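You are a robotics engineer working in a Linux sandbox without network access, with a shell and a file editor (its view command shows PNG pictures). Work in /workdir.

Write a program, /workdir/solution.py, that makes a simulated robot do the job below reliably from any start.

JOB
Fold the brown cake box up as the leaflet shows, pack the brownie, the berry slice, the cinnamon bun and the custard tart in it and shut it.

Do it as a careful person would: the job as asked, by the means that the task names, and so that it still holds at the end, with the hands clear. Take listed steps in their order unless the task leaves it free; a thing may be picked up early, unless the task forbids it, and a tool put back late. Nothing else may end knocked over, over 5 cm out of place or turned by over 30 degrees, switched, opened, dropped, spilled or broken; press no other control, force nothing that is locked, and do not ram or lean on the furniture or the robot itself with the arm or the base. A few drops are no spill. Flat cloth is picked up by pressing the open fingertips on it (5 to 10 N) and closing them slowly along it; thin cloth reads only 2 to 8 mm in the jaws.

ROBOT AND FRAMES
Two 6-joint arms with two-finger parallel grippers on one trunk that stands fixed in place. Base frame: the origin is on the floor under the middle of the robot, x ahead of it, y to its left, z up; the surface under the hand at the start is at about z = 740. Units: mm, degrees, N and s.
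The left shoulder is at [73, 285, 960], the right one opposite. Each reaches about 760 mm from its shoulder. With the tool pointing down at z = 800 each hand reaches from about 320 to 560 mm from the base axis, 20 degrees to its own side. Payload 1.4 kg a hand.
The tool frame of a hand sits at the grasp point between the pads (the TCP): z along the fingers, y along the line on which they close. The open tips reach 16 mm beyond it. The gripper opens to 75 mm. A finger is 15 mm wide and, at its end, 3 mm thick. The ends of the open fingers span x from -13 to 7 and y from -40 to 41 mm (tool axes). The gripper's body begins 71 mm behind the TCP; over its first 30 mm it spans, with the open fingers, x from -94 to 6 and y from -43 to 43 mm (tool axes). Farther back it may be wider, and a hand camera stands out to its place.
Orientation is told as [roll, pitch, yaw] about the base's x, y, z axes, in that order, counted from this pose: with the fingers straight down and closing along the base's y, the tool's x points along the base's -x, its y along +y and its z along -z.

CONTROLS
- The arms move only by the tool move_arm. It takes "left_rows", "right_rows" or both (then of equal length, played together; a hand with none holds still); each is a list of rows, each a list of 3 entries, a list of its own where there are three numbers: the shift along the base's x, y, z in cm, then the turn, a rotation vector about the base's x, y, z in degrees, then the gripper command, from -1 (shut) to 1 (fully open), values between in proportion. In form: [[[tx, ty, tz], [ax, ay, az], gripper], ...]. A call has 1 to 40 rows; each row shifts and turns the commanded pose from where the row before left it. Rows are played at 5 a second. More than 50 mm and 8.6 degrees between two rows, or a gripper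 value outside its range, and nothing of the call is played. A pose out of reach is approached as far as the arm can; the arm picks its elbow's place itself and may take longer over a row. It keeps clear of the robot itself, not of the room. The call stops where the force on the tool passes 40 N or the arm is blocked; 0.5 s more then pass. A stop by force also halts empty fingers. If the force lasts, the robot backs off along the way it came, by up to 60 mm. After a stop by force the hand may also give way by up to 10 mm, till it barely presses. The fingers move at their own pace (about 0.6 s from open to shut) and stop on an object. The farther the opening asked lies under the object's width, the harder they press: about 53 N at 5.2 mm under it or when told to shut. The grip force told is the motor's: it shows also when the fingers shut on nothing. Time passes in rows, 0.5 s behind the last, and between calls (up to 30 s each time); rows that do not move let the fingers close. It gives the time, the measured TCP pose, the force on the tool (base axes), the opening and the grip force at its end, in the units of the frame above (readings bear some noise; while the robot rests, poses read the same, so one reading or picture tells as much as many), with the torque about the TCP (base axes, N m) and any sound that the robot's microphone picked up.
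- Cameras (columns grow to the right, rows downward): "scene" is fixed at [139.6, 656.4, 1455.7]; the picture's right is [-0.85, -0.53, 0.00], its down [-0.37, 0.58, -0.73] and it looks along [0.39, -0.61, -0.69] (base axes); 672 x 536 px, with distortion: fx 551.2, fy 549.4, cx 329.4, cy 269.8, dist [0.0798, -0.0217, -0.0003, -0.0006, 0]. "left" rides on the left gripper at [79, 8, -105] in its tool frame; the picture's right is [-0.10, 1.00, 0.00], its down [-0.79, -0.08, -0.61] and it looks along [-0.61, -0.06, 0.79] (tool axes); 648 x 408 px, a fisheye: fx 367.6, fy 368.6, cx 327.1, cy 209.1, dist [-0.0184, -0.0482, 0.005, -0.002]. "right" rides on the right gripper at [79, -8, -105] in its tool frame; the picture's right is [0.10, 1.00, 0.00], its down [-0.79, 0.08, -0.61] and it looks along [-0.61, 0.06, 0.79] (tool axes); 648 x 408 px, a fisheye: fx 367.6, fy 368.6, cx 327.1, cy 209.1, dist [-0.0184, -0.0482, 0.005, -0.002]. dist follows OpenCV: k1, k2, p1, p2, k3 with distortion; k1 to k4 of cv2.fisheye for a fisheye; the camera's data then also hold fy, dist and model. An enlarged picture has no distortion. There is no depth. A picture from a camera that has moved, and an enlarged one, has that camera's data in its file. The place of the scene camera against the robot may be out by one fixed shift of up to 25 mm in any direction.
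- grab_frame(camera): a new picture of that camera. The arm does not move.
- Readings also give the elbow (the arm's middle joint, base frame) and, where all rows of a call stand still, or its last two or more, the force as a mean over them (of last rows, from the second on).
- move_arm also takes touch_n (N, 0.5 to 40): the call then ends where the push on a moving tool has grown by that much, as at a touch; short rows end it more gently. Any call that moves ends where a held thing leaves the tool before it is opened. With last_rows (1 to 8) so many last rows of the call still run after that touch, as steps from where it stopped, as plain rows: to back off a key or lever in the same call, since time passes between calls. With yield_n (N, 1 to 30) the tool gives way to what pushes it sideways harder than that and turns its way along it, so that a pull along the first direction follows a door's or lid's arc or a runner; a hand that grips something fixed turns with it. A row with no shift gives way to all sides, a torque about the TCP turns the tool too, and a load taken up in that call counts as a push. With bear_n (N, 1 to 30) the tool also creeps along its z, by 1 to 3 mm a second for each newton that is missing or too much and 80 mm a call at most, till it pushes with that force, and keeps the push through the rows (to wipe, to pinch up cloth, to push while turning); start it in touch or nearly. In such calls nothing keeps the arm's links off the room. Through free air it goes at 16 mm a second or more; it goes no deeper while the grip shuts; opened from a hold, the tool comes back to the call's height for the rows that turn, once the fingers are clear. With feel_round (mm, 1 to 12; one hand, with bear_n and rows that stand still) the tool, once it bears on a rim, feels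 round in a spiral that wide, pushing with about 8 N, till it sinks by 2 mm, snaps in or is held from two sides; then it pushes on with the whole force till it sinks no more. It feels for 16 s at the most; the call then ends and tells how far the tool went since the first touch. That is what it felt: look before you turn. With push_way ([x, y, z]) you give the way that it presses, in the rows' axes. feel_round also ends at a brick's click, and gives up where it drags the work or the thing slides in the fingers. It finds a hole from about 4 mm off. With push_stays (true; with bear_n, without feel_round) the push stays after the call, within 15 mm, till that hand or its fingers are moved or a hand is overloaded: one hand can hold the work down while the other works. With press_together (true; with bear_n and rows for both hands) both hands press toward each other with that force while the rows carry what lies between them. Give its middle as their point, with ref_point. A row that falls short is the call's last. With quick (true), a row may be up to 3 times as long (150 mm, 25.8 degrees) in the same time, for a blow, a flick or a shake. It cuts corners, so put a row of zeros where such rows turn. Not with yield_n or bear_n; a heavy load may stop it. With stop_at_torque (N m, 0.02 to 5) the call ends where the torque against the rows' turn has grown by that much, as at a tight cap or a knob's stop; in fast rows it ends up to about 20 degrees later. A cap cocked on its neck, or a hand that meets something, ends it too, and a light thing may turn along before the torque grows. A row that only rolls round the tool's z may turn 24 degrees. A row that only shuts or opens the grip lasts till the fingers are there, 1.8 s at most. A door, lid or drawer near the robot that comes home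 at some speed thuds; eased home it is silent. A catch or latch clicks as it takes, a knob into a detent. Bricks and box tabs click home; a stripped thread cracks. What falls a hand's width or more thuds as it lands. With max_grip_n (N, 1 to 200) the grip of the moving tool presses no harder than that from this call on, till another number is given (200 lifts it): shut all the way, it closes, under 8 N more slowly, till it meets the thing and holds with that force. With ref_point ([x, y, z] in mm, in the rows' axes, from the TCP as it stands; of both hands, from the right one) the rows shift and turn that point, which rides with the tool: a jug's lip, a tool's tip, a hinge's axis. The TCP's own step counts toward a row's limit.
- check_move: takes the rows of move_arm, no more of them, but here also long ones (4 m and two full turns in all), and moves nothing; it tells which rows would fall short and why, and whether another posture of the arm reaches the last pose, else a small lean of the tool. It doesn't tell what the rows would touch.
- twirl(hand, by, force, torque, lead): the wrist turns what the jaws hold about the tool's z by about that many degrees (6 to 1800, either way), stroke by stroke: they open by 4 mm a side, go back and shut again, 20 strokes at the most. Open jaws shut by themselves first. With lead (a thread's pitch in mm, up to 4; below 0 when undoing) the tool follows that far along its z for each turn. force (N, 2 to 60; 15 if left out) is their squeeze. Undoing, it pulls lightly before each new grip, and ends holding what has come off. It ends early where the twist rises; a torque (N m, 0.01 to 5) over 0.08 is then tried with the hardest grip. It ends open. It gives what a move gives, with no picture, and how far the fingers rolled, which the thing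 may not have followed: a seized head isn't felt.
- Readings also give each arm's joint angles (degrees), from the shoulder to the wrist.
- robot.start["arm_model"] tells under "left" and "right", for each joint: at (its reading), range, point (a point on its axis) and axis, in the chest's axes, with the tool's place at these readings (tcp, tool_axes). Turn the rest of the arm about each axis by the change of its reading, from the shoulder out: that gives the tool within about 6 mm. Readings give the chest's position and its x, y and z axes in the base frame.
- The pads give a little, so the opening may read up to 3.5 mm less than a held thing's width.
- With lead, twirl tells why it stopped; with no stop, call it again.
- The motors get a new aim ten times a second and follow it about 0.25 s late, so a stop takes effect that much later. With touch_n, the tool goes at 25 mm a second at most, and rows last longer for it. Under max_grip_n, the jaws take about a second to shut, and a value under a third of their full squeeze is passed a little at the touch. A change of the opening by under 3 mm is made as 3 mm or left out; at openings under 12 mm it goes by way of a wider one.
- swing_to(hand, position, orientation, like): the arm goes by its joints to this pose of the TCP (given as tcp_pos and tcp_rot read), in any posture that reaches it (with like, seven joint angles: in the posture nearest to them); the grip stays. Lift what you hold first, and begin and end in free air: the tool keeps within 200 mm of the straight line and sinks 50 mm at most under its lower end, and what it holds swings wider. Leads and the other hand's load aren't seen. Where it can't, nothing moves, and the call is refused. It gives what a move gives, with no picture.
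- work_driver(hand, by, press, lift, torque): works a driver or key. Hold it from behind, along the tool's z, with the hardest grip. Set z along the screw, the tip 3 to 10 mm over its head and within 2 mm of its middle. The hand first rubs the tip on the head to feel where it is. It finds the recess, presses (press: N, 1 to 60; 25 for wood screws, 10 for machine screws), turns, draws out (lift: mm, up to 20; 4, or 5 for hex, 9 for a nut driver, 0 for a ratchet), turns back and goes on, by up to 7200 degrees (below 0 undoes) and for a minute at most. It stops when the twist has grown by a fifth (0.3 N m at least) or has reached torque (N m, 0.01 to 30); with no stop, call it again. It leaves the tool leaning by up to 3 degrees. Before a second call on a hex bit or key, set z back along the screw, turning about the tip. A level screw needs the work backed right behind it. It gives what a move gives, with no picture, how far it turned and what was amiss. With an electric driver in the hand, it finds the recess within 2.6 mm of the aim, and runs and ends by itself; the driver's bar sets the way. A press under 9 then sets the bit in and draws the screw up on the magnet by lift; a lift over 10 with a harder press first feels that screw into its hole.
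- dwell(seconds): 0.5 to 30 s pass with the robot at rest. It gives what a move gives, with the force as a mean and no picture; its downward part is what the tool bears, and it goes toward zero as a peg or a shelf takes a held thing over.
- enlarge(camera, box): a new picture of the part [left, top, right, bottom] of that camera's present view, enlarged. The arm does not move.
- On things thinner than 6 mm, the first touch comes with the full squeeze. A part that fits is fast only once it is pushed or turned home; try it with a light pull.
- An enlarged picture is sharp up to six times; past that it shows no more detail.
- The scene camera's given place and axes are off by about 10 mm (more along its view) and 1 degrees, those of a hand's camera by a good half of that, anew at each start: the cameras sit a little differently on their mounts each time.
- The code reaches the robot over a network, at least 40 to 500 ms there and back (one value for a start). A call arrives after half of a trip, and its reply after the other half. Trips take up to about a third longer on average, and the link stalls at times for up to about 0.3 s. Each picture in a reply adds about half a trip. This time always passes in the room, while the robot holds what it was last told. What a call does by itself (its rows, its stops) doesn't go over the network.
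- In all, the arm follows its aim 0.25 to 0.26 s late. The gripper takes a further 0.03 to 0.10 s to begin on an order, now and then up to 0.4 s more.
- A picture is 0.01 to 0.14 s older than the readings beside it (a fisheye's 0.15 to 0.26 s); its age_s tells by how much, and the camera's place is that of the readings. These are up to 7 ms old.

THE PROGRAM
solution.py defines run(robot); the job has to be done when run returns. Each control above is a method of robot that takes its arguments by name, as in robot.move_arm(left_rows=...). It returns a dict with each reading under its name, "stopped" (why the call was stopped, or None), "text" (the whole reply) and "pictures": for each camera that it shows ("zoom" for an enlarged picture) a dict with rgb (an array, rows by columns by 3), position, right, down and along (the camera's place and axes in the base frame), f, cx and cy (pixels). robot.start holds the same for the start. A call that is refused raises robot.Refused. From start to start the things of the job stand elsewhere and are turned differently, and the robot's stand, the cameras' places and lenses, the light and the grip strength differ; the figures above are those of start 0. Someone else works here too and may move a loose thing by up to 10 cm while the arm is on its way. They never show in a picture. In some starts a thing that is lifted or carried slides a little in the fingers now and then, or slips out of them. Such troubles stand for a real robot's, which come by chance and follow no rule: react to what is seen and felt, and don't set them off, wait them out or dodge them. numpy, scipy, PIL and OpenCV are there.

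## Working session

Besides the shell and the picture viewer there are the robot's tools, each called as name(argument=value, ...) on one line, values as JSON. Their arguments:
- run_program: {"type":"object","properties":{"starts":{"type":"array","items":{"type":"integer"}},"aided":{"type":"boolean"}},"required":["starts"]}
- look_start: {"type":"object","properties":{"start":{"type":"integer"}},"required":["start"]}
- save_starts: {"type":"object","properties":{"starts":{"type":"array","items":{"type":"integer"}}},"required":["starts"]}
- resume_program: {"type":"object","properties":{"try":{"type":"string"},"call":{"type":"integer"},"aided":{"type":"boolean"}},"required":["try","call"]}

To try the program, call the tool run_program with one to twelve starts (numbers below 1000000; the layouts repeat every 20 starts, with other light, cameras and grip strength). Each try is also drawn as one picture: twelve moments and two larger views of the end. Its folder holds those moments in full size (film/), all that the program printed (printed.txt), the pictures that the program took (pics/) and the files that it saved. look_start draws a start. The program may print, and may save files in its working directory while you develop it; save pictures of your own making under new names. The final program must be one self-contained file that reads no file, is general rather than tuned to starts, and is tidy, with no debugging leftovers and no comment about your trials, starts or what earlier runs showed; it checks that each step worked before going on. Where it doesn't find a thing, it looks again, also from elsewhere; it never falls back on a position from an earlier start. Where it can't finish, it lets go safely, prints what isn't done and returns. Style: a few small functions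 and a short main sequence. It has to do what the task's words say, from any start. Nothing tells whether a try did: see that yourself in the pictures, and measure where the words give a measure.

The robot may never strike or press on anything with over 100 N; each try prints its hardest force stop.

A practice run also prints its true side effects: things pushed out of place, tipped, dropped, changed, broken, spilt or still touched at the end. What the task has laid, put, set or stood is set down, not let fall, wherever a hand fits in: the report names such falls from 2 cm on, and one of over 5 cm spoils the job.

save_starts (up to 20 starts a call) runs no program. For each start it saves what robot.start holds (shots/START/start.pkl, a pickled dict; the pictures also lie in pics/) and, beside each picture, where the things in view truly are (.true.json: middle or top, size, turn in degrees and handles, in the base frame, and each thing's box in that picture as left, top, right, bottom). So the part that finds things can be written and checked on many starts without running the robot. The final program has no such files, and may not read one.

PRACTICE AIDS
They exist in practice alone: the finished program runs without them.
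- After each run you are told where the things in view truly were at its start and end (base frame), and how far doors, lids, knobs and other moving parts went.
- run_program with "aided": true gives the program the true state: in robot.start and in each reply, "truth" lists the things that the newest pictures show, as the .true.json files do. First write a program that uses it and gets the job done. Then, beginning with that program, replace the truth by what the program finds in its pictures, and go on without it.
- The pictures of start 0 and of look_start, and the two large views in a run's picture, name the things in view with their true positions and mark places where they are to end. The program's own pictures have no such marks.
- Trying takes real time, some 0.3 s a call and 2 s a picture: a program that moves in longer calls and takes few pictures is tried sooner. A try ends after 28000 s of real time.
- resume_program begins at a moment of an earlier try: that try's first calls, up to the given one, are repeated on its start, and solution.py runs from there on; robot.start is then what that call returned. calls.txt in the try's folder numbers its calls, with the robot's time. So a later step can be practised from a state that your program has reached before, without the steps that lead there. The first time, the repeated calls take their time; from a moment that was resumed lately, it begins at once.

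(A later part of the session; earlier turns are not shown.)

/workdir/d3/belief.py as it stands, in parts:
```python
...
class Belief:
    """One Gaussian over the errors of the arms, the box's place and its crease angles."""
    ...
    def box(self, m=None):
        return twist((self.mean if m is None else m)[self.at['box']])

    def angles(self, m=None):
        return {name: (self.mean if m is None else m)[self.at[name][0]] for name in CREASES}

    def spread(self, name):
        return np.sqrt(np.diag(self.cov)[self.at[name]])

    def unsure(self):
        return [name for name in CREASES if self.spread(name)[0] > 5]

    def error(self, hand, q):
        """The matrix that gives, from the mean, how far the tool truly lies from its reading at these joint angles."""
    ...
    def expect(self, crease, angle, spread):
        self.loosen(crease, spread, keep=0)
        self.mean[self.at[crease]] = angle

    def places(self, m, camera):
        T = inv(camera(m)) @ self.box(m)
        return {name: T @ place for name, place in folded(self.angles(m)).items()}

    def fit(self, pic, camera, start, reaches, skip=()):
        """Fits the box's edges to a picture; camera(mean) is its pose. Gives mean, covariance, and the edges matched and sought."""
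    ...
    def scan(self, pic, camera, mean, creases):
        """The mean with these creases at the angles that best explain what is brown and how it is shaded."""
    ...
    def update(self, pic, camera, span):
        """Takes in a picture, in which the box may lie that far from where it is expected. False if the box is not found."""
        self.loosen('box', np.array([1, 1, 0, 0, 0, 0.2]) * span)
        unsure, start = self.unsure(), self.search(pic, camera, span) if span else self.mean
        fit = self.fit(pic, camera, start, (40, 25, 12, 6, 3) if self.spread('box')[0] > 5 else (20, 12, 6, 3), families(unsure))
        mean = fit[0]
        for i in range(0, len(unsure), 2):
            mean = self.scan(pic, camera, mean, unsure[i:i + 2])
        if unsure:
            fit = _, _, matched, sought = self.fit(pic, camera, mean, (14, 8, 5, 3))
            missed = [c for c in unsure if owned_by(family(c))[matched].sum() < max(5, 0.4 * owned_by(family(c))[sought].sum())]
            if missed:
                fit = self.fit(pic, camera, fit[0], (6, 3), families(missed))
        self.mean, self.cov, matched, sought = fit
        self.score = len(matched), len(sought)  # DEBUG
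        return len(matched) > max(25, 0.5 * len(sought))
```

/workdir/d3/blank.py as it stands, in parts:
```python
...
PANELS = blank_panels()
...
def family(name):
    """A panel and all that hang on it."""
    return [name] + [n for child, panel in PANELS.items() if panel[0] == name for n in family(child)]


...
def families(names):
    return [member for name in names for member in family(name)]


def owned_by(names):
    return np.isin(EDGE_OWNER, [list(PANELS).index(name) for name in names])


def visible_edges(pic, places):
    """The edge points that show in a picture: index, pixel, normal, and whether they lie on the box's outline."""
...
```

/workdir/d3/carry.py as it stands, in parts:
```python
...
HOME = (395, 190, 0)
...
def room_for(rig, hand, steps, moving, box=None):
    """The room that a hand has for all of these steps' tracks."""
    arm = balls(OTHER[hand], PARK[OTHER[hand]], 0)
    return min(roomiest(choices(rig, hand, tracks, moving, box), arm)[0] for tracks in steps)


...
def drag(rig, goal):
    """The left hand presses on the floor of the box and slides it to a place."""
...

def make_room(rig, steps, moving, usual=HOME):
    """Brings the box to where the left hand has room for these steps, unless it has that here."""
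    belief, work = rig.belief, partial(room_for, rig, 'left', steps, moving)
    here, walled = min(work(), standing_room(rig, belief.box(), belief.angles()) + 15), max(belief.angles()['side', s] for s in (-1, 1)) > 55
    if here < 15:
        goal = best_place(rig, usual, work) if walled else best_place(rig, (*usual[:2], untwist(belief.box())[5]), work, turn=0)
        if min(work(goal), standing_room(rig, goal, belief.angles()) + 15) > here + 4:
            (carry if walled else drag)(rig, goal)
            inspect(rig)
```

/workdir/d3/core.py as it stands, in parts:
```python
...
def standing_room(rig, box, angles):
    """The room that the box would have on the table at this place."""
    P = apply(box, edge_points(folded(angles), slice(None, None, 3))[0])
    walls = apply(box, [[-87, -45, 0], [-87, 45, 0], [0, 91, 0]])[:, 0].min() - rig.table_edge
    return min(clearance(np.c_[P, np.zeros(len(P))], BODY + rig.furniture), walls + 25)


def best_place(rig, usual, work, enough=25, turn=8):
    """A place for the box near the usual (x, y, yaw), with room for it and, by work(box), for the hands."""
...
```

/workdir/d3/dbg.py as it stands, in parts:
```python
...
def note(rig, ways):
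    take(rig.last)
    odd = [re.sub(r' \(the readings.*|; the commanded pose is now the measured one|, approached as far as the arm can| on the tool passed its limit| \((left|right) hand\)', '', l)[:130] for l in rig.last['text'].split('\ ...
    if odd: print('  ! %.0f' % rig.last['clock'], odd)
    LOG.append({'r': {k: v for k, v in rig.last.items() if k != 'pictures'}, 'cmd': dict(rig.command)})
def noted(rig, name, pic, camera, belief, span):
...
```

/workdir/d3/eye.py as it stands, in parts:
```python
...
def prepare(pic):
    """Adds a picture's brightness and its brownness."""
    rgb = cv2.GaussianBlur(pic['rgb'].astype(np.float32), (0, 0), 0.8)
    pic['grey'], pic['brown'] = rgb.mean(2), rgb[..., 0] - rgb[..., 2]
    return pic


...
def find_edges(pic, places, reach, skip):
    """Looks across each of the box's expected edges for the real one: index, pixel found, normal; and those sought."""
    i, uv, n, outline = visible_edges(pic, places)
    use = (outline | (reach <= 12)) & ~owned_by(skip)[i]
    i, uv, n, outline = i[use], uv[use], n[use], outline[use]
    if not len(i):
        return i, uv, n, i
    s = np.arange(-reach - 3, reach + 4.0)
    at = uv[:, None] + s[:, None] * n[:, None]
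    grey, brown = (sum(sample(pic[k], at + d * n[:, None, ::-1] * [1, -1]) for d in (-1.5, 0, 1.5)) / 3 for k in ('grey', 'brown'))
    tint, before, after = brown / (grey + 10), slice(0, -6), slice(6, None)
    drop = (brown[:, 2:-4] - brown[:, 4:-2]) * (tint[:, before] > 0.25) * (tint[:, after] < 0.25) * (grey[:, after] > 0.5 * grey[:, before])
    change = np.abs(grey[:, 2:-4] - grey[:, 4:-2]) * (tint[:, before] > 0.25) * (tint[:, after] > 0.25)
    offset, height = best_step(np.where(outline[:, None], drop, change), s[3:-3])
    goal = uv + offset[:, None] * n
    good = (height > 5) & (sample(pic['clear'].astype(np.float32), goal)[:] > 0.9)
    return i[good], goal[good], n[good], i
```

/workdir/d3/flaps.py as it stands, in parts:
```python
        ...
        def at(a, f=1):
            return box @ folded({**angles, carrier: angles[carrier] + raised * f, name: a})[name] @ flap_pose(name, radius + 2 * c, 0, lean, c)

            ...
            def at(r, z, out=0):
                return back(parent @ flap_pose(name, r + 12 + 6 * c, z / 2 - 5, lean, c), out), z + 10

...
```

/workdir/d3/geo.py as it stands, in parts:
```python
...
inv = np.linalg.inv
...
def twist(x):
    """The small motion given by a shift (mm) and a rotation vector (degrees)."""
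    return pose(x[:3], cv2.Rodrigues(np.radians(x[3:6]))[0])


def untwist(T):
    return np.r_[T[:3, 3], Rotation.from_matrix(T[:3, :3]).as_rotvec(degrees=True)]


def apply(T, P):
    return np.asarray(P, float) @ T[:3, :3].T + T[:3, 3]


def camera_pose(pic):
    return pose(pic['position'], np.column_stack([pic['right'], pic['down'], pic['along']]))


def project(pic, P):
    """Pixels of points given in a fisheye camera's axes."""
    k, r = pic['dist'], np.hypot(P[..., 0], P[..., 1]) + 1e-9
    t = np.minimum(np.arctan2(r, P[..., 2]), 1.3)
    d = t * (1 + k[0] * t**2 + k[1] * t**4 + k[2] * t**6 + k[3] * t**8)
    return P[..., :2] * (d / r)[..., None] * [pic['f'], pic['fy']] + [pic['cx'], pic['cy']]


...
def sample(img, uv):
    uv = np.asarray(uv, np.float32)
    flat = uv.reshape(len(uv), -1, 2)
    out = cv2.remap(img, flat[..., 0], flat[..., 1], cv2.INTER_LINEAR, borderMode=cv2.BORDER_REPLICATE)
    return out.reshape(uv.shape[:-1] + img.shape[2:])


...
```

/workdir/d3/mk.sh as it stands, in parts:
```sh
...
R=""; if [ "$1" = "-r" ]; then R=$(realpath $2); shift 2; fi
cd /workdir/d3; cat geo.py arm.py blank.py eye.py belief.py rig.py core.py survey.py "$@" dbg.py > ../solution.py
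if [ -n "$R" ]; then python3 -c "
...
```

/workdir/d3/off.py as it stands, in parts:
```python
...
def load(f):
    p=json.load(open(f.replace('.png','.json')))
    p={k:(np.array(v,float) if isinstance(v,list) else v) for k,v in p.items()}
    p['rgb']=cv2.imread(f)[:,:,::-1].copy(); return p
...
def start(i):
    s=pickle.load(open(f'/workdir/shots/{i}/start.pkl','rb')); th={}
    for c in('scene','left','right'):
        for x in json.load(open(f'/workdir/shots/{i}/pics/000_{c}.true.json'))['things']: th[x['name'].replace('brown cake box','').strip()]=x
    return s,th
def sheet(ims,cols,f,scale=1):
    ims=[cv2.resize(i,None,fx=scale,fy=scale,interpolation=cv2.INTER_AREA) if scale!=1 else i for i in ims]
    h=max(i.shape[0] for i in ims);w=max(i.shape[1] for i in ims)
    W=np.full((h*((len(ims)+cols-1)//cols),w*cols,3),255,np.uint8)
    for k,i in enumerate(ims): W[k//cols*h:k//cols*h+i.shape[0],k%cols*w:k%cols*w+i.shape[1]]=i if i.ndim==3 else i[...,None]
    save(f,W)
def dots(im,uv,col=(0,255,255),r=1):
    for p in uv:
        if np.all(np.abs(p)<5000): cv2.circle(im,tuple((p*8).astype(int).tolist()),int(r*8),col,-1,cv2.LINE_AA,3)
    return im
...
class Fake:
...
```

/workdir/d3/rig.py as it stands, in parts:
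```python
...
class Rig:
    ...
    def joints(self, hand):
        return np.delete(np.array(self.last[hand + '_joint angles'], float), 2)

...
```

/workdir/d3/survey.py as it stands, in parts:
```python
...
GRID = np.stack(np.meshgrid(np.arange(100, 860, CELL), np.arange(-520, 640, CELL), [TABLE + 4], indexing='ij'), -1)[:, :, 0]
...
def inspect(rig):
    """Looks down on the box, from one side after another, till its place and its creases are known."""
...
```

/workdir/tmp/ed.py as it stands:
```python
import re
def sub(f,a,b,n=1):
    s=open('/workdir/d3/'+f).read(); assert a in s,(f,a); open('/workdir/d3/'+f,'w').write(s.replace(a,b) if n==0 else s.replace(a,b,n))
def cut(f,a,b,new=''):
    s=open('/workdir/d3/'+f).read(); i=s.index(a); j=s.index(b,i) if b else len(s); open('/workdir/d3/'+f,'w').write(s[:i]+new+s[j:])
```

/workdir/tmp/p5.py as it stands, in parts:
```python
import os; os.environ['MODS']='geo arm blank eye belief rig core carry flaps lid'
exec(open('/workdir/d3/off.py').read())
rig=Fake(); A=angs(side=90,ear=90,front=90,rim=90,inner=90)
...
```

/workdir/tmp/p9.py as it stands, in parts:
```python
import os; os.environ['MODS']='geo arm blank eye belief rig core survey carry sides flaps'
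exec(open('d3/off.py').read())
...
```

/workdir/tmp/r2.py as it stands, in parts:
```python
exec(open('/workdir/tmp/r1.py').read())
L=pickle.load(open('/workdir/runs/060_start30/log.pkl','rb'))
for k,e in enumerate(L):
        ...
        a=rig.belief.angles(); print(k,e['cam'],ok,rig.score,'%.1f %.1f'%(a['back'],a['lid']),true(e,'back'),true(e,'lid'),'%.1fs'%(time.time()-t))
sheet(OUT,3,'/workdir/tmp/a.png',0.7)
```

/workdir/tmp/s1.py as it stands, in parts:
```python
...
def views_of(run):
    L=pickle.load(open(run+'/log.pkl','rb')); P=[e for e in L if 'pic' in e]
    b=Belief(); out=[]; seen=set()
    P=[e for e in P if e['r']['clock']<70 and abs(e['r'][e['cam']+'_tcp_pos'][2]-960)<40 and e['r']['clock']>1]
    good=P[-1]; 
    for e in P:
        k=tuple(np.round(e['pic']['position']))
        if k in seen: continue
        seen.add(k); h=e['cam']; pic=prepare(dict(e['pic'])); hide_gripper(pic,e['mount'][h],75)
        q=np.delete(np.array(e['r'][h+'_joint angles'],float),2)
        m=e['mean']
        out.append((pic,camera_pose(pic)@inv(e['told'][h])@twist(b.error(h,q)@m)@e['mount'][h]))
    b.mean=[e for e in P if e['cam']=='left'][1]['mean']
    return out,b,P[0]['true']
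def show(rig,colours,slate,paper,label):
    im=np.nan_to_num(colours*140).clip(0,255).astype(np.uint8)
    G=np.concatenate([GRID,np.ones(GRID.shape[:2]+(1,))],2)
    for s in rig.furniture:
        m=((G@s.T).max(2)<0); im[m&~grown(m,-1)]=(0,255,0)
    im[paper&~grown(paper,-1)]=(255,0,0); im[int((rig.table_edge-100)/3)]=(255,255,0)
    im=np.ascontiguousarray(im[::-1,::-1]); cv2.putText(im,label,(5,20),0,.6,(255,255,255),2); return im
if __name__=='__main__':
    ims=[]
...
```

run_program(starts=[25,23], aided=true)

```text
start 25: the program ran to its end; ended at 724 s after 295 calls; force stops 0; side effects: none; picture: runs/073_start25/film.png
truly, at the start (base frame, mm): brown cake box middle [423.0, 241.0, 741.0], turned 2.0 degrees; brownie middle [516.0, -66.0, 759.0], turned -34.0 degrees; brown cake box inside top [423.0, 242.0, 743.0], turned 2.0 degrees; berry slice middle [587.0, -119.0, 759.0], turned -40.0 degrees; cinnamon bun middle [459.0, -141.0, 761.0], turned -17.0 degrees; custard tart middle [531.0, -193.0, 759.0], turned -37.0 degrees; brown cake box left front ear middle [315.0, 120.0, 741.0], turned to -0.0 degrees (shut 90.0, open 0.0); brown cake box left side middle [311.0, 237.0, 741.0], turned to 0.0 degrees (shut 90.0, open 0.0); brown cake box front wall middle [426.0, 123.0, 741.0], turned to -0.0 degrees (shut 90.0, open 0.0); brown cake box wall top middle [427.0, 94.0, 741.0], turned to -0.0 degrees (shut 90.0, open 0.0); brown cake box inner wall middle [428.0, 66.0, 741.0], turned to 0.0 degrees (shut 90.0, open 0.0); brown cake box left back ear middle [308.0, 354.0, 741.0], turned to 0.0 degrees (shut 90.0, open 0.0); brown cake box right front ear middle [538.0, 126.0, 741.0], turned to -0.0 degrees (shut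 90.0, open 0.0); brown cake box right side middle [535.0, 244.0, 741.0], turned to 0.0 degrees (shut 90.0, open 0.0); brown cake box back wall middle [420.0, 358.0, 741.0], turned to -0.0 degrees (shut 90.0, open 0.0); brown cake box right back ear middle [532.0, 360.0, 741.0], turned to 0.0 degrees (shut 90.0, open 0.0)
truly, at the end (base frame, mm): brown cake box middle [399.0, 213.0, 742.0], turned -10.0 degrees; brownie middle [516.0, -66.0, 759.0], turned -34.0 degrees; brown cake box inside top [399.0, 214.0, 743.0], turned -10.0 degrees; berry slice middle [587.0, -119.0, 759.0], turned -40.0 degrees; cinnamon bun middle [459.0, -141.0, 761.0], turned -17.0 degrees; custard tart middle [531.0, -193.0, 759.0], turned -37.0 degrees; brown cake box left side middle [306.0, 229.0, 766.0], turned to 71.6 degrees (shut 90.0, open 0.0); brown cake box left back ear middle [347.0, 310.0, 775.0], turned to 92.4 degrees (shut 90.0, open 0.0); brown cake box left front ear middle [318.0, 136.0, 775.0], turned to 86.9 degrees (shut 90.0, open 0.0); brown cake box right back ear middle [472.0, 292.0, 768.0], turned to 86.1 degrees (shut 90.0, open 0.0); brown cake box right front ear middle [441.0, 114.0, 768.0], turned to 86.7 degrees (shut 90.0, open 0.0); brown cake box back wall middle [419.0, 328.0, 742.0], turned to -0.2 degrees (shut 90.0, open 0.0); brown cake box front wall middle [379.0, 97.0, 742.0], turned to 0.7 degrees (shut 90.0, open 0.0); brown cake box right side middle [485.0, 198.0, 767.0], turned to 88.1 degrees (shut 90.0, open 0.0); brown cake box wall top middle [374.0, 69.0, 742.0], turned to 0.0 degrees (shut 90.0, open 0.0); brown cake box inner wall middle [369.0, 41.0, 742.0], turned to 0.0 degrees (shut 90.0, open 0.0)
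truly, parts that move: brown cake box left front ear turns from 90 (shut) to 0 (open) degrees: -0 at the start, -0.2 to 163.5 on the way, 86.9 at the end; brown cake box left side turns from 90 (shut) to 0 (open) degrees: 0 at the start, 0 to 134.2 on the way, 71.6 at the end; brown cake box front wall turns from 90 (shut) to 0 (open) degrees: -0 at the start, -0 to 0.7 on the way, 0.7 at the end; brown cake box wall top turns from 90 (shut) to 0 (open) degrees: -0 at the start, -0 to -0 on the way, 0 at the end; brown cake box inner wall turns from 90 (shut) to 0 (open) degrees: 0 at the start, 0 to 0 on the way, 0 at the end; brown cake box left back ear turns from 90 (shut) to 0 (open) degrees: 0 at the start, -0.2 to 166 on the way, 92.4 at the end; brown cake box right front ear turns from 90 (shut) to 0 (open) degrees: -0 at the start, -25 to 164.3 on the way, 86.7 at the end; brown cake box right side turns from 90 (shut) to 0 (open) degrees: 0 at the start, 0 to 149.1 on the way, 88.1 at the end
== mark a call 0 0s T[423 241 741 2.0 ]
edge 287.0 slate [ 521.6 -121.6   56.3] 2 (True, True, True, False, True) B[423 241 740.0 1.7 ]
  room 36 (0, -1, 10)
  bite 0: 27 13 13
     side+=12/13 
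  bite 12: 37 50 53
     side+=22/25 
  bite 23: 51 64 73
     side+=38/36 
  bite 37: 69 84 96 108 114
     side+=62/61 
  bite 62: 87 102 113 118 122 126
     side+=71/71 
  room 17 (-15, -1)
  rolled 147 w4.6 [  3.  -0. -28.]
     side+=85/85 ear+-=-11/-15 ear++=-14/-15 
  room 19 (0, 1)
  rolled 149 w3.2 [ -3.   1. -20.]
     ear+-=-16/-16 
  place room 25 [375. 190.   0.]
  room 59 (0, 1, 25, -1)
     
  room 21 (-35, -1, 20)
  bite 0: 27 38 16
     side-=18/16 
  bite 17: 39 52 56
     side-=28/27 
  bite 28: 53 67 74
     side-=36/37 
  bite 37: 66 80 89 100 108 115
     side-=60/60 
  place room 26 [375. 190.   0.]
  room 61 (0, 1, 25, -1)
     
  room 21 (-35, -1, 20)
  bite 60: 89 103 115 120 124 127 134
     side-=75/75 
== mark b call 210 487s T[389 188 742 1.0 side-=75 ear+-=-16 side+=87 ear++=-16]
  room 36 (166, 12, 0, 0, -1)
  rolled 161 w2.2 [  2.   2. -20.]
     ear-+=47/85 ?ear-+ 
  rolled 166 w1.9 [-0.  2. -6.]
     ear-+=77/92 
  rolled 165 w1.9 [-0.  0. -2.]
     ear-+=92/92 
  room 29 (166, 12, 0, -20, -1)
  rolled 164 w1.9 [ -0.  -2. -14.]
     ear--=87/87 
  room 37 (166, 12, 0, 0, 1)
  rolled 163 w1.9 [ -2.  -1. -15.]
     ear++=90/86 
  place room 22 [395. 215.  -8.]
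  room 34 (0, -1, 25, 1)
     
  room 23 (166, 12, 0, 0, 1)
  rolled 164 w1.9 [ -0.  -1. -15.]
     side+=88/88 ear+-=87/87 ear++=85/86 
== mark c call 295 724s T[399 213 742 -10.0 ear--=87 side-=72 ear-+=92 ear+-=87 ear++=86]

start 23: the program ran to its end; ended at 239 s after 120 calls; force stops 1, the hardest at 47 N; side effects: none; picture: runs/073_start23/film.png
truly, at the start (base frame, mm): brown cake box middle [284.0, -35.0, 741.0], turned -13.0 degrees; brownie middle [447.0, -247.0, 759.0], turned -48.0 degrees; brown cake box inside top [284.0, -33.0, 743.0], turned -13.0 degrees; berry slice middle [503.0, -316.0, 759.0], turned -54.0 degrees; cinnamon bun middle [374.0, -307.0, 761.0], turned -31.0 degrees; custard tart middle [431.0, -374.0, 759.0], turned -51.0 degrees; brown cake box left side middle [174.0, -11.0, 741.0], turned to 0.0 degrees (shut 90.0, open 0.0); brown cake box front wall middle [258.0, -150.0, 741.0], turned to -0.0 degrees (shut 90.0, open 0.0); brown cake box right side middle [393.0, -60.0, 741.0], turned to 0.0 degrees (shut 90.0, open 0.0); brown cake box back wall middle [309.0, 79.0, 741.0], turned to -0.0 degrees (shut 90.0, open 0.0); brown cake box wall top middle [252.0, -178.0, 741.0], turned to -0.0 degrees (shut 90.0, open 0.0); brown cake box left front ear middle [149.0, -125.0, 741.0], turned to -0.0 degrees (shut 90.0, open 0.0); brown cake box right front ear middle [367.0, -174.0, 741.0], turned to -0.0 degrees (shut 90.0, open 0.0); brown cake box left back ear middle [200.0, 103.0, 741.0], turned to 0.0 degrees (shut 90.0, open 0.0); brown cake box inner wall middle [245.0, -205.0, 741.0], turned to 0.0 degrees (shut 90.0, open 0.0); brown cake box right back ear middle [418.0, 54.0, 741.0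], turned to 0.0 degrees (shut 90.0, open 0.0)
truly, at the end (base frame, mm): brown cake box middle [280.0, -32.0, 742.0], turned -13.0 degrees; brownie middle [447.0, -247.0, 759.0], turned -48.0 degrees; brown cake box inside top [280.0, -31.0, 743.0], turned -13.0 degrees; berry slice middle [503.0, -316.0, 759.0], turned -54.0 degrees; cinnamon bun middle [374.0, -307.0, 761.0], turned -31.0 degrees; custard tart middle [431.0, -374.0, 759.0], turned -51.0 degrees; brown cake box right back ear middle [399.0, 59.0, 766.0], turned to 0.0 degrees (shut 90.0, open 0.0); brown cake box back wall middle [307.0, 82.0, 742.0], turned to -0.0 degrees (shut 90.0, open 0.0); brown cake box right side middle [372.0, -55.0, 766.0], turned to 70.6 degrees (shut 90.0, open 0.0); brown cake box left back ear middle [198.0, 107.0, 742.0], turned to 0.0 degrees (shut 90.0, open 0.0); brown cake box lid middle [333.0, 191.0, 741.0], turned to 0.0 degrees (shut 90.0, open 0.0); brown cake box left side middle [171.0, -6.0, 742.0], turned to 0.0 degrees (shut 90.0, open 0.0); brown cake box left lid wing middle [235.0, 218.0, 742.0], turned to 0.0 degrees (shut 90.0, open 0.0); brown cake box right lid wing middle [433.0, 170.0, 742.0], turned to 0.0 degrees (shut 90.0, open 0.0); brown cake box right front ear middle [345.0, -169.0, 766.0], turned to 0.0 degrees (shut 90.0, open 0.0); brown cake box front wall middle [252.0, -147.0, 742.0], turned to 0.0 degrees (shut 90.0, open 0.0)
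truly, parts that move: brown cake box left side turns from 90 (shut) to 0 (open) degrees: 0 at the start, 0 to 0 on the way, 0 at the end; brown cake box front wall turns from 90 (shut) to 0 (open) degrees: -0 at the start, -0 to 0.1 on the way, 0 at the end; brown cake box right side turns from 90 (shut) to 0 (open) degrees: 0 at the start, 0 to 124.1 on the way, 70.6 at the end; brown cake box back wall turns from 90 (shut) to 0 (open) degrees: -0 at the start, -0 to 0.1 on the way, -0 at the end; brown cake box wall top turns from 90 (shut) to 0 (open) degrees: -0 at the start, -0 to -0 on the way, -0 at the end; brown cake box left front ear turns from 90 (shut) to 0 (open) degrees: -0 at the start, -0 to -0 on the way, 0 at the end; brown cake box right front ear turns from 90 (shut) to 0 (open) degrees: -0 at the start, -0 to -0 on the way, 0 at the end; brown cake box left back ear turns from 90 (shut) to 0 (open) degrees: 0 at the start, 0 to 0 on the way, 0 at the end
== mark a call 0 0s T[284 -35 741 -13.0 ]
edge 125.0 slate [ 426.2 -314.    38.2] 2 (True, True, True, True, True) B[274 -38 738.8 -12.4 ]
  room 22 (35, 1, 20)
  ! 60 ['stopped in row 2: the force at 47 N']
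  bite -0: 0 0
Another try to raise the right side wall: the left hand ran into something.
     
  bite -0: 4 4 4
     side+=4/4 
  bite 4: 29 42 46
     side+=20/21 
  bite 20: 48 62 66
     side+=28/32 
  bite 32: 59 72 83 96 101 108
     side+=57/57 
  bite 57: 83 99 111 116 118 122 124
     side+=71/71 
  place room 17 [415. 240.   0.]
  room -inf
Another try to crease the right side wall: there is no room to work.
  ! 209 ['left hand out of reach: row 9 (row 9: joint 4 at its end (1 is at the shoulder); short by 5.0 mm and 0.0 degrees)']
     
  place room 17 [415. 240.   0.]
Another try to crease the right side wall: there is no room to work.
     
  place room 17 [415. 240.   0.]
Another try to crease the right side wall: there is no room to work.
  ! 223 ['left hand out of reach: row 9 (row 9: joint 4 at its end (1 is at the shoulder); short by 8.0 mm and 0.0 degrees)']
     
  place room 17 [415. 240.   0.]
Another try to crease the right side wall: there is no room to work.
     
  place room 17 [415. 240.   0.]
Another try to crease the right side wall: there is no room to work.
  ! 237 ['left hand out of reach: row 9 (row 9: joint 4 at its end (1 is at the shoulder); short by 7.0 mm and 0.0 degrees)']
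     
CRASH Trouble('could not crease the right side wall') [('raise_sides', 1207), ('until', 1032)] T[280 -32 742 -13.0 side+=71]
```

```bash
cd /workdir
cat > tmp/rp.py <<'E'
import os,glob; os.environ['MODS']=os.environ.get('MODS','geo arm blank eye belief rig core survey')
exec(open('/workdir/d3/off.py').read())
def short(k): return k if isinstance(k, str) else k[0] + ''.join('-+'[s > 0] for s in k[1:])
def log(run): return pickle.load(open(glob.glob('/workdir/runs/'+run+'*')[0]+'/log.pkl','rb'))
def setup(e):
    h=e['cam']; pic=prepare(dict(e['pic'])); pic['clear']=np.unpackbits(e['clear'])[:408*648].reshape(408,648)>0
    b=Belief(); b.mean,b.cov=e['prior'][0].copy(),e['prior'][1].copy()
    q=np.delete(np.array(e['r'][h+'_joint angles'],float),2); err=b.error(h,q); read=camera_pose(pic)@inv(e['told'][h])
    return pic,b,lambda m: read@twist(err@m)@e['mount'][h]
def overlay(pic,b,cam,label=''):
    im=pic['rgb'].copy(); i,uv,n,o=visible_edges(pic,b.places(b.mean,cam)); dots(im,uv[o]); dots(im,uv[~o],(255,0,0)); cv2.putText(im,label,(5,20),0,.6,(255,255,0),2); return im
def replay(run,which=None,show=()):
    ims=[]
    for k,e in enumerate(log(run)):
        if 'pic' not in e or which and k not in which: continue
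        pic,b,cam=setup(e); u=b.unsure()
        if not u and not which: continue
        pri={c:(b.angles()[c],b.spread(c)[0]) for c in u}; t0=time.time()
        ok=b.update(pic,cam,e['span']); A=b.angles()
        tr=lambda c:e['true'].get(c,{}).get('now',np.nan)
        bad=any(abs(A[c]-tr(c))>5 and b.spread(c)[0]<5 or b.spread(c)[0]>5 for c in u)
        if bad or which: print(run,k,ok,b.score,' '.join('%s %.0f±%.0f>%.0f±%.1f/%.0f'%(short(c),*pri[c],A[c],b.spread(c)[0],tr(c)) for c in u),'%.1fs'%(time.time()-t0))
        if k in show: ims.append(overlay(pic,b,cam,str(k)))
    if ims: sheet(ims,2,'/workdir/tmp/a.png')
if __name__=='__main__': replay(sys.argv[1],eval(sys.argv[2]) if len(sys.argv)>2 else None,eval(sys.argv[2]) if len(sys.argv)>2 else ())
E
python3 tmp/rp.py 073_start25; python3 - <<'E'
import pickle
for run in ('072_start24','072_start27','073_start23','073_start25'):
    L=pickle.load(open('/workdir/runs/'+run+'/log.pkl','rb')); out=[]
    for a,b in zip(L,L[1:]):
        if 'pic' in a or 'pic' in b: continue
        if a['r']['left_width']>74 and 55<b['r']['left_width']<72 and b['r']['left_tcp_pos'][2]<765: out.append('%.0f:%.1f/%.0f'%(b['r']['clock'],b['r']['left_width'],b['r']['left_gripper_force']))
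    print(run,*out)
E
```

```text
073_start25 27 True (133, 138) side+ 15±18>14±5.6/13 0.5s
073_start25 99 True (131, 136) side+ 83±12>85±0.6/85 ear+- 0±12>0±12.0/-15 ear++ -0±12>-14±0.8/-15 1.4s
073_start25 112 True (129, 137) side+ 90±9>88±0.6/88 ear+- -14±12>-14±12.0/-16 ear++ -14±12>-16±0.8/-16 1.3s
073_start25 221 True (131, 149) ear-+ 47±30>47±29.8/85 0.6s
073_start25 223 True (277, 280) ear-+ 47±30>47±29.8/85 0.6s
073_start25 225 True (168, 173) ear-+ 47±30>47±29.8/85 0.5s
073_start25 227 True (179, 186) ear-+ 47±30>47±29.8/85 0.6s
073_start25 236 True (139, 168) ear-+ 71±18>77±0.8/92 0.4s
073_start25 269 True (130, 148) ear++ 39±34>39±33.8/86 0.6s
073_start25 271 True (246, 261) ear++ 39±34>39±33.8/86 0.6s
073_start25 293 True (148, 168) ear+- 39±34>39±33.8/87 0.6s
072_start24 50:67.7/11 109:62.2/7 133:59.5/3 305:67.4/10 338:65.0/9 368:64.3/12 399:64.8/12 452:59.3/1 499:59.5/0 526:60.2/1
072_start27 69:66.5/14 107:62.8/11 140:64.5/9 299:67.2/11 330:68.5/11 357:63.8/12 390:67.2/10 423:67.0/10 471:60.5/1
073_start23 55:61.7/12 78:61.0/9 108:65.0/10 141:64.5/11 162:61.5/4 187:59.9/1
073_start25 55:67.0/12 96:64.8/10 133:64.5/8 201:60.2/1 328:65.6/14 359:64.8/11 390:64.8/8 469:60.2/1
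```

```bash
cd /workdir; cat > tmp/q.py <<'E'
exec(open('/workdir/tmp/rp.py').read().split("if __name__")[0])
L=log('073_start25'); ims=[]
for k in (221,223,236,271):
    e=L[k]; pic,b,cam=setup(e); u=b.unsure()
    m=b.fit(pic,cam,b.mean,(40,25,12,6,3),families(u))[0]; m=b.scan(pic,cam,m,u); print(k,b.angles(m)[u[0]])
    m2,_,matched,sought=b.fit(pic,cam,m,(14,8,5,3)); print(b.angles(m2)[u[0]],owned_by(u)[matched].sum(),owned_by(u)[sought].sum())
    b.mean=m2; im=overlay(pic,b,cam,str(k))
    c=project(pic,apply(b.places(m2,cam)[u[0]],[u[0][1]*112,u[0][2]*100,0])).astype(int).clip([80,70],[568,338]); ims.append(cv2.resize(im[c[1]-70:c[1]+70,c[0]-80:c[0]+80],None,fx=2,fy=2))
sheet(ims,4,'tmp/a.png')
E
python3 tmp/q.py
```

```text
221 83.19923747623025
66.16770065901568 8 37
223 83.19923747623025
55.92922525334506 2 21
236 95.08301561509593
77.47643093547724 11 27
271 73.18118775227097
32.24863680422189 3 12
```

View /workdir/tmp/a.png

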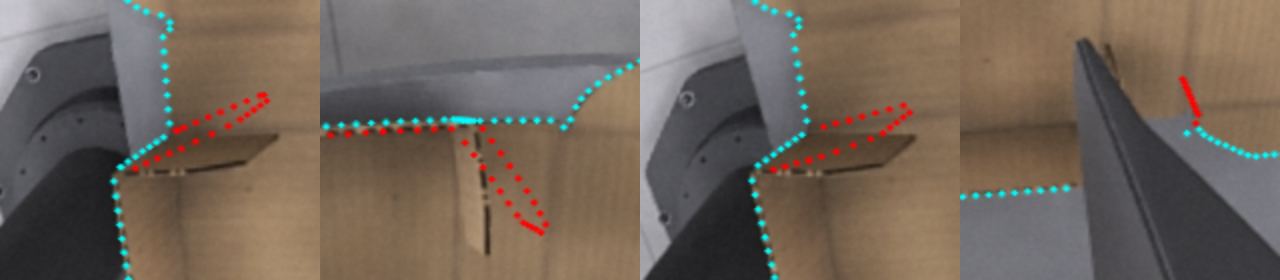

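```bash
cd /workdir; python3 - <<'E'
exec(open('tmp/ed.py').read())
cut('belief.py',"        fit = self.fit(pic, camera, start, (40","        self.score =",'''        mean, cov, matched, sought = self.fit(pic, camera, start, (40, 25, 12, 6, 3) if self.spread('box')[0] > 5 else (20, 12, 6, 3), families(unsure))
        if unsure:
            before = {crease: (self.angles()[crease], self.spread(crease)[0]) for crease in unsure}
            for i in range(0, len(unsure), 2):
                mean = self.scan(pic, camera, mean, unsure[i:i + 2])
            for crease in unsure:
                self.expect(crease, self.angles(mean)[crease], 2.5)
            mean, cov, matched, sought = self.fit(pic, camera, mean, (7, 4, 3))
        self.mean, self.cov = mean, cov
        for crease in unsure:
            edges = owned_by([member for member in family(crease) if member == crease or member not in unsure])
            if edges[matched].sum() < max(7, 0.45 * edges[sought].sum()):
                self.expect(crease, *before[crease])
''')
E
for r in 073_start25 073_start23 072_start24 072_start27 071_start33; do python3 tmp/rp.py $r & 
[ $r = 073_start23 -o $r = 072_start27 ] && wait; done | cut -c1-150; wait
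```

```text
073_start25 99 True (132, 142) side+ 83±12>84±0.6/85 ear+- 0±12>0±12.0/-15 ear++ -0±12>-14±0.7/-15 1.4s
073_start25 112 True (129, 137) side+ 90±9>88±0.6/88 ear+- -14±12>-14±12.0/-16 ear++ -14±12>-17±0.7/-16 1.1s
073_start25 167 True (108, 136) side- 43±18>24±2.3/37 0.4s
073_start25 225 True (170, 175) ear-+ 47±30>47±29.8/85 0.4s
073_start25 227 True (177, 203) ear-+ 47±30>47±29.8/85 0.6s
073_start25 271 True (251, 272) ear++ 39±34>39±33.8/86 0.4s
073_start25 273 True (173, 201) ear++ 39±34>39±33.8/86 0.5s
072_start27 105 True (131, 137) side+ 88±8>80±0.6/80 ear+- 0±12>0±12.0/-9 ear++ -0±12>-9±0.7/-9 1.2s
072_start27 107 True (257, 260) ear+- 0±12>0±12.0/-9 0.4s
072_start27 119 True (129, 138) side+ 88±8>84±0.6/84 ear+- -9±12>-9±12.0/-11 ear++ -9±12>-10±0.7/-11 1.2s
072_start27 121 True (257, 261) ear+- -9±12>-9±12.0/-11 0.4s
072_start27 133 True (131, 139) side+ 88±8>86±0.6/86 ear+- -11±12>-11±12.0/-12 ear++ -10±12>-12±0.7/-12 1.1s
072_start27 135 True (256, 259) ear+- -11±12>-11±12.0/-12 0.3s
072_start27 191 True (133, 140) side- 16±18>19±2.2/12 0.4s
072_start27 291 True (124, 150) ear-+ 57±25>57±25.0/58 0.5s
072_start27 299 True (131, 156) ear-+ 57±25>57±25.0/58 0.5s
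072_start24 120 True (89, 112) side+ 88±8>81±0.7/81 ear+- 0±12>0±12.0/-8 ear++ 0±12>-8±0.8/-8 1.1s
072_start24 122 True (122, 133) ear+- 0±12>0±12.0/-8 0.3s
072_start24 132 True (100, 119) side+ 88±8>84±0.6/84 ear+- -8±12>-8±12.0/-10 ear++ -8±12>-9±0.7/-10 1.2s
072_start24 134 True (119, 125) ear+- -8±12>-8±12.0/-10 0.3s
072_start24 144 True (103, 122) side+ 88±8>85±0.6/86 ear+- -10±12>-10±12.0/-11 ear++ -9±12>-10±0.7/-11 1.1s
072_start24 146 True (117, 131) ear+- -10±12>-10±12.0/-11 0.3s
072_start24 156 True (112, 130) side+ 88±8>87±0.6/87 ear+- -11±12>-11±12.0/-12 ear++ -10±12>-12±0.7/-12 1.1s
072_start24 158 True (127, 132) ear+- -11±12>-11±12.0/-12 0.3s
072_start24 241 True (106, 118) side- 18±18>22±2.0/17 0.5s
072_start24 333 True (126, 163) ear-+ 60±8>60±8.0/60 0.4s
072_start24 417 False (52, 147) ear-- 62±25>62±25.0/60 0.5s
071_start33 106 True (101, 112) side+ 85±18>81±0.9/81 ear+- 0±12>0±12.0/-1 ear++ 0±12>0±12.0/-1 1.8s
071_start33 108 True (262, 266) ear+- 0±12>0±12.0/-1 0.4s
071_start33 130 True (106, 118) side+ 85±18>81±0.9/81 ear+- -1±12>-1±12.0/-1 ear++ -0±12>-0±1.1/-1 2.1s
071_start33 132 True (253, 257) ear+- -1±12>-1±12.0/-1 0.4s
071_start33 150 True (107, 119) side+ 85±18>81±0.9/81 ear+- -1±12>-1±12.0/-1 ear++ -0±12>0±1.2/-1 1.9s
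071_start33 152 True (256, 259) ear+- -1±12>-1±12.0/-1 0.4s
071_start33 173 True (102, 117) side+ 85±18>81±0.9/81 ear+- -1±12>-1±12.0/-1 ear++ 1±12>1±12.1/-1 1.9s
071_start33 175 True (259, 262) ear+- -1±12>-1±12.0/-1 0.4s
071_start33 196 True (103, 115) side+ 85±18>81±0.9/81 ear+- -2±12>-2±12.0/-1 ear++ 0±12>0±1.3/-1 2.4s
071_start33 198 True (257, 260) ear+- -2±12>-2±12.0/-1 0.4s
071_start33 217 True (104, 121) side+ 85±18>81±0.9/81 ear+- -1±12>-1±12.0/-1 ear++ -0±12>-0±1.2/-1 2.0s
071_start33 219 True (258, 261) ear+- -1±12>-1±12.0/-1 0.4s
071_start33 240 True (106, 118) side+ 85±18>81±0.9/81 ear+- -1±12>-1±12.0/-1 ear++ -0±12>0±1.2/-1 1.9s
071_start33 242 True (255, 257) ear+- -1±12>-1±12.0/-1 0.4s
071_start33 261 True (107, 115) side+ 85±18>81±0.9/81 ear+- -2±12>-2±12.0/-1 ear++ 1±12>0±1.2/-1 2.0s
071_start33 263 True (259, 261) ear+- -2±12>-2±12.0/-1 0.4s
```

```bash
cd /workdir; python3 - <<'E'
exec(open('tmp/ed.py').read())
sub('belief.py',"self.angles(mean)[crease], 2.5)","self.angles(mean)[crease], 5)")
sub('belief.py',"mean, (7, 4, 3))","mean, (12, 7, 4, 3))")
sub('eye.py',"(reach <= 12)","(reach <= 7)")
cut('carry.py','def make_room',None,'''def make_room(rig, steps, moving, usual=HOME):
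    """Brings the box to where the left hand has room for these steps, unless it has that here."""
    belief, work = rig.belief, partial(room_for, rig, 'left', steps, moving)

    def worth(box):
        return min(work(box), standing_room(rig, box, belief.angles()) + 15, 115 - np.linalg.norm(box[:2, 3] - usual[:2]))

    if worth(belief.box()) < 15:
        move, goal = carry, best_place(rig, usual, work)
        if room_for(rig, 'left', [partial(carry_tracks, goal, 0)], PANELS) < 5:
            move, goal = drag, best_place(rig, (*usual[:2], untwist(belief.box())[5]), work, turn=0)
        if worth(goal) > worth(belief.box()) + 4:
            move(rig, goal)
            inspect(rig)
''')
E
for r in 073_start25 072_start24 072_start27 073_start23; do python3 tmp/rp.py $r | grep -v 'ear+- .*±12.0' & 
[ $r = 072_start24 ] && wait; done | cut -c1-150; wait
```

```text
073_start25 225 True (170, 175) ear-+ 47±30>47±29.8/85 0.4s
073_start25 227 True (178, 203) ear-+ 47±30>47±29.8/85 0.6s
073_start25 271 True (252, 271) ear++ 39±34>39±33.8/86 0.5s
073_start25 273 True (175, 201) ear++ 39±34>39±33.8/86 0.5s
072_start24 333 True (125, 162) ear-+ 60±8>60±8.0/60 0.4s
072_start24 417 True (98, 141) ear-- 62±25>62±25.0/60 0.5s
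072_start27 291 True (125, 148) ear-+ 57±25>57±25.0/58 0.5s
072_start27 299 True (134, 154) ear-+ 57±25>57±25.0/58 0.5s
```

```bash
cd /workdir; grep -c "def worth" d3/carry.py; grep -n "12, 7, 4, 3" d3/belief.py | cut -c1-60; cat > tmp/lay.py <<'E'
import os; os.environ['MODS']='geo arm blank eye belief rig core survey'
exec(open('d3/off.py').read())
for i in range(20):
    s,th=start(i); l=th.get('leaflet',{}); sl=th.get('serving slate',{})
    print(i,th['']['centre'][:2],th[''].get('yaw'),'slate',sl.get('centre',[0,0])[:2],sl.get('yaw'),'leaf',l.get('centre'),l.get('yaw'),l.get('size') if i<2 else '')
E
python3 tmp/lay.py; python3 - <<'E'
import pickle,glob,numpy as np
np.set_printoptions(precision=2,suppress=True)
for f in sorted(glob.glob('/workdir/runs/07[123]*/mark_b.pkl')):
    d=pickle.load(open(f,'rb'))['rig']; print(f[14:25],d['table_edge'],d['furniture'][1][[1,3,4]].round(2).tolist())
E
```

```text
1
126:            mean, cov, matched, sought = self.fit(pic, c
0 [326.0, 50.0] -36.0 slate [428.0, -240.0] -63.0 leaf None None None
1 [342.0, 42.0] 4.0 slate [0, 0] None leaf None None None
2 [469.0, 113.0] 15.0 slate [0, 0] None leaf None None 
3 [283.0, -35.0] -13.0 slate [439.0, -311.0] -51.0 leaf None None 
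4 [300.0, 149.0] 22.0 slate [459.0, -143.0] -6.0 leaf None None 
5 [423.0, 240.0] 2.0 slate [0, 0] None leaf None None 
6 [374.0, 293.0] -22.0 slate [413.0, -87.0] 69.0 leaf None None 
7 [458.0, 45.0] -2.0 slate [0, 0] None leaf None None 
8 [421.0, 246.0] -10.0 slate [0, 0] None leaf None None 
9 [364.0, 199.0] 18.0 slate [377.0, -296.0] -62.0 leaf None None 
10 [368.0, 164.0] 2.0 slate [0, 0] None leaf None None 
11 [282.0, 141.0] -10.0 slate [298.0, -213.0] 135.0 leaf None None 
12 [398.0, 190.0] -8.0 slate [462.0, -183.0] 83.0 leaf None None 
13 [431.0, 239.0] 26.0 slate [0, 0] None leaf None None 
14 [407.0, 114.0] 32.0 slate [0, 0] None leaf None None 
15 [407.0, 178.0] 9.0 slate [0, 0] None leaf None None 
16 [338.0, 130.0] -20.0 slate [354.0, -290.0] 11.0 leaf None None 
17 [431.0, 277.0] -25.0 slate [0, 0] None leaf None None 
18 [376.0, 256.0] 8.0 slate [0, 0] None leaf None None 
19 [423.0, 152.0] 28.0 slate [0, 0] None leaf None None 
072_start24 152.0 [[-0.1, 0.99, -0.0, -206.51], [-0.96, -0.1, 0.26, 354.56], [0.1, -0.99, 0.0, 96.43]]
072_start27 227.0 [[0.71, 0.71, 0.0, -1012.02], [-0.68, 0.68, 0.26, 1.72], [-0.71, -0.71, 0.0, 738.07]]
073_start25 287.0 [[0.05, 1.0, -0.0, -505.85], [-0.96, 0.05, 0.26, 431.15], [-0.05, -1.0, 0.0, 55.17]]
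```

```bash
cd /workdir; cat > tmp/lay.py <<'E'
import os; os.environ['MODS']='geo arm blank eye belief rig core survey'
exec(open('d3/off.py').read())
exec(open('tmp/s1.py').read().split("def show")[1].split("if __name__")[0].join(['def show','']))
def project(pic,P):
    k=pic['dist']; x=P[...,:2]/np.maximum(P[...,2:],1); r2=np.minimum((x**2).sum(-1,keepdims=True),1.5)
    return x*(1+k[0]*r2+k[1]*r2**2)*[pic['f'],pic['fy']]+[pic['cx'],pic['cy']]
ims=[];out={}
for i in range(20):
    s,th=start(i); pic=s['pictures']['scene']; pic['clear']=np.ones(pic['rgb'].shape[:2],bool)
    rig=Fake(); rig.belief.mean[rig.belief.at['box']]=[*th['']['centre'][:2],740,0,0,th['']['yaw']]
    P=apply(inv(camera_pose(pic)),GRID); c=sample(pic['rgb'].astype(np.float32),project(pic,P))
    im=np.ascontiguousarray(c.astype(np.uint8)[::-1,::-1])
    for x in range(200,801,100): r=int((860-x)/3); cv2.line(im,(0,r),(380,r),(0,255,255) if x%200==0 else (0,90,90),1)
    for y in range(-400,601,200): q=int((640-y)/3); cv2.line(im,(q,0),(q,260),(255,0,0) if y==0 else (0,90,90),1)
    cv2.putText(im,str(i),(5,20),0,.7,(255,255,0),2); ims.append(im[10:,30:370])
sheet(ims,5,'tmp/a.png')
E
python3 tmp/lay.py
```

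```text
(no output)
```

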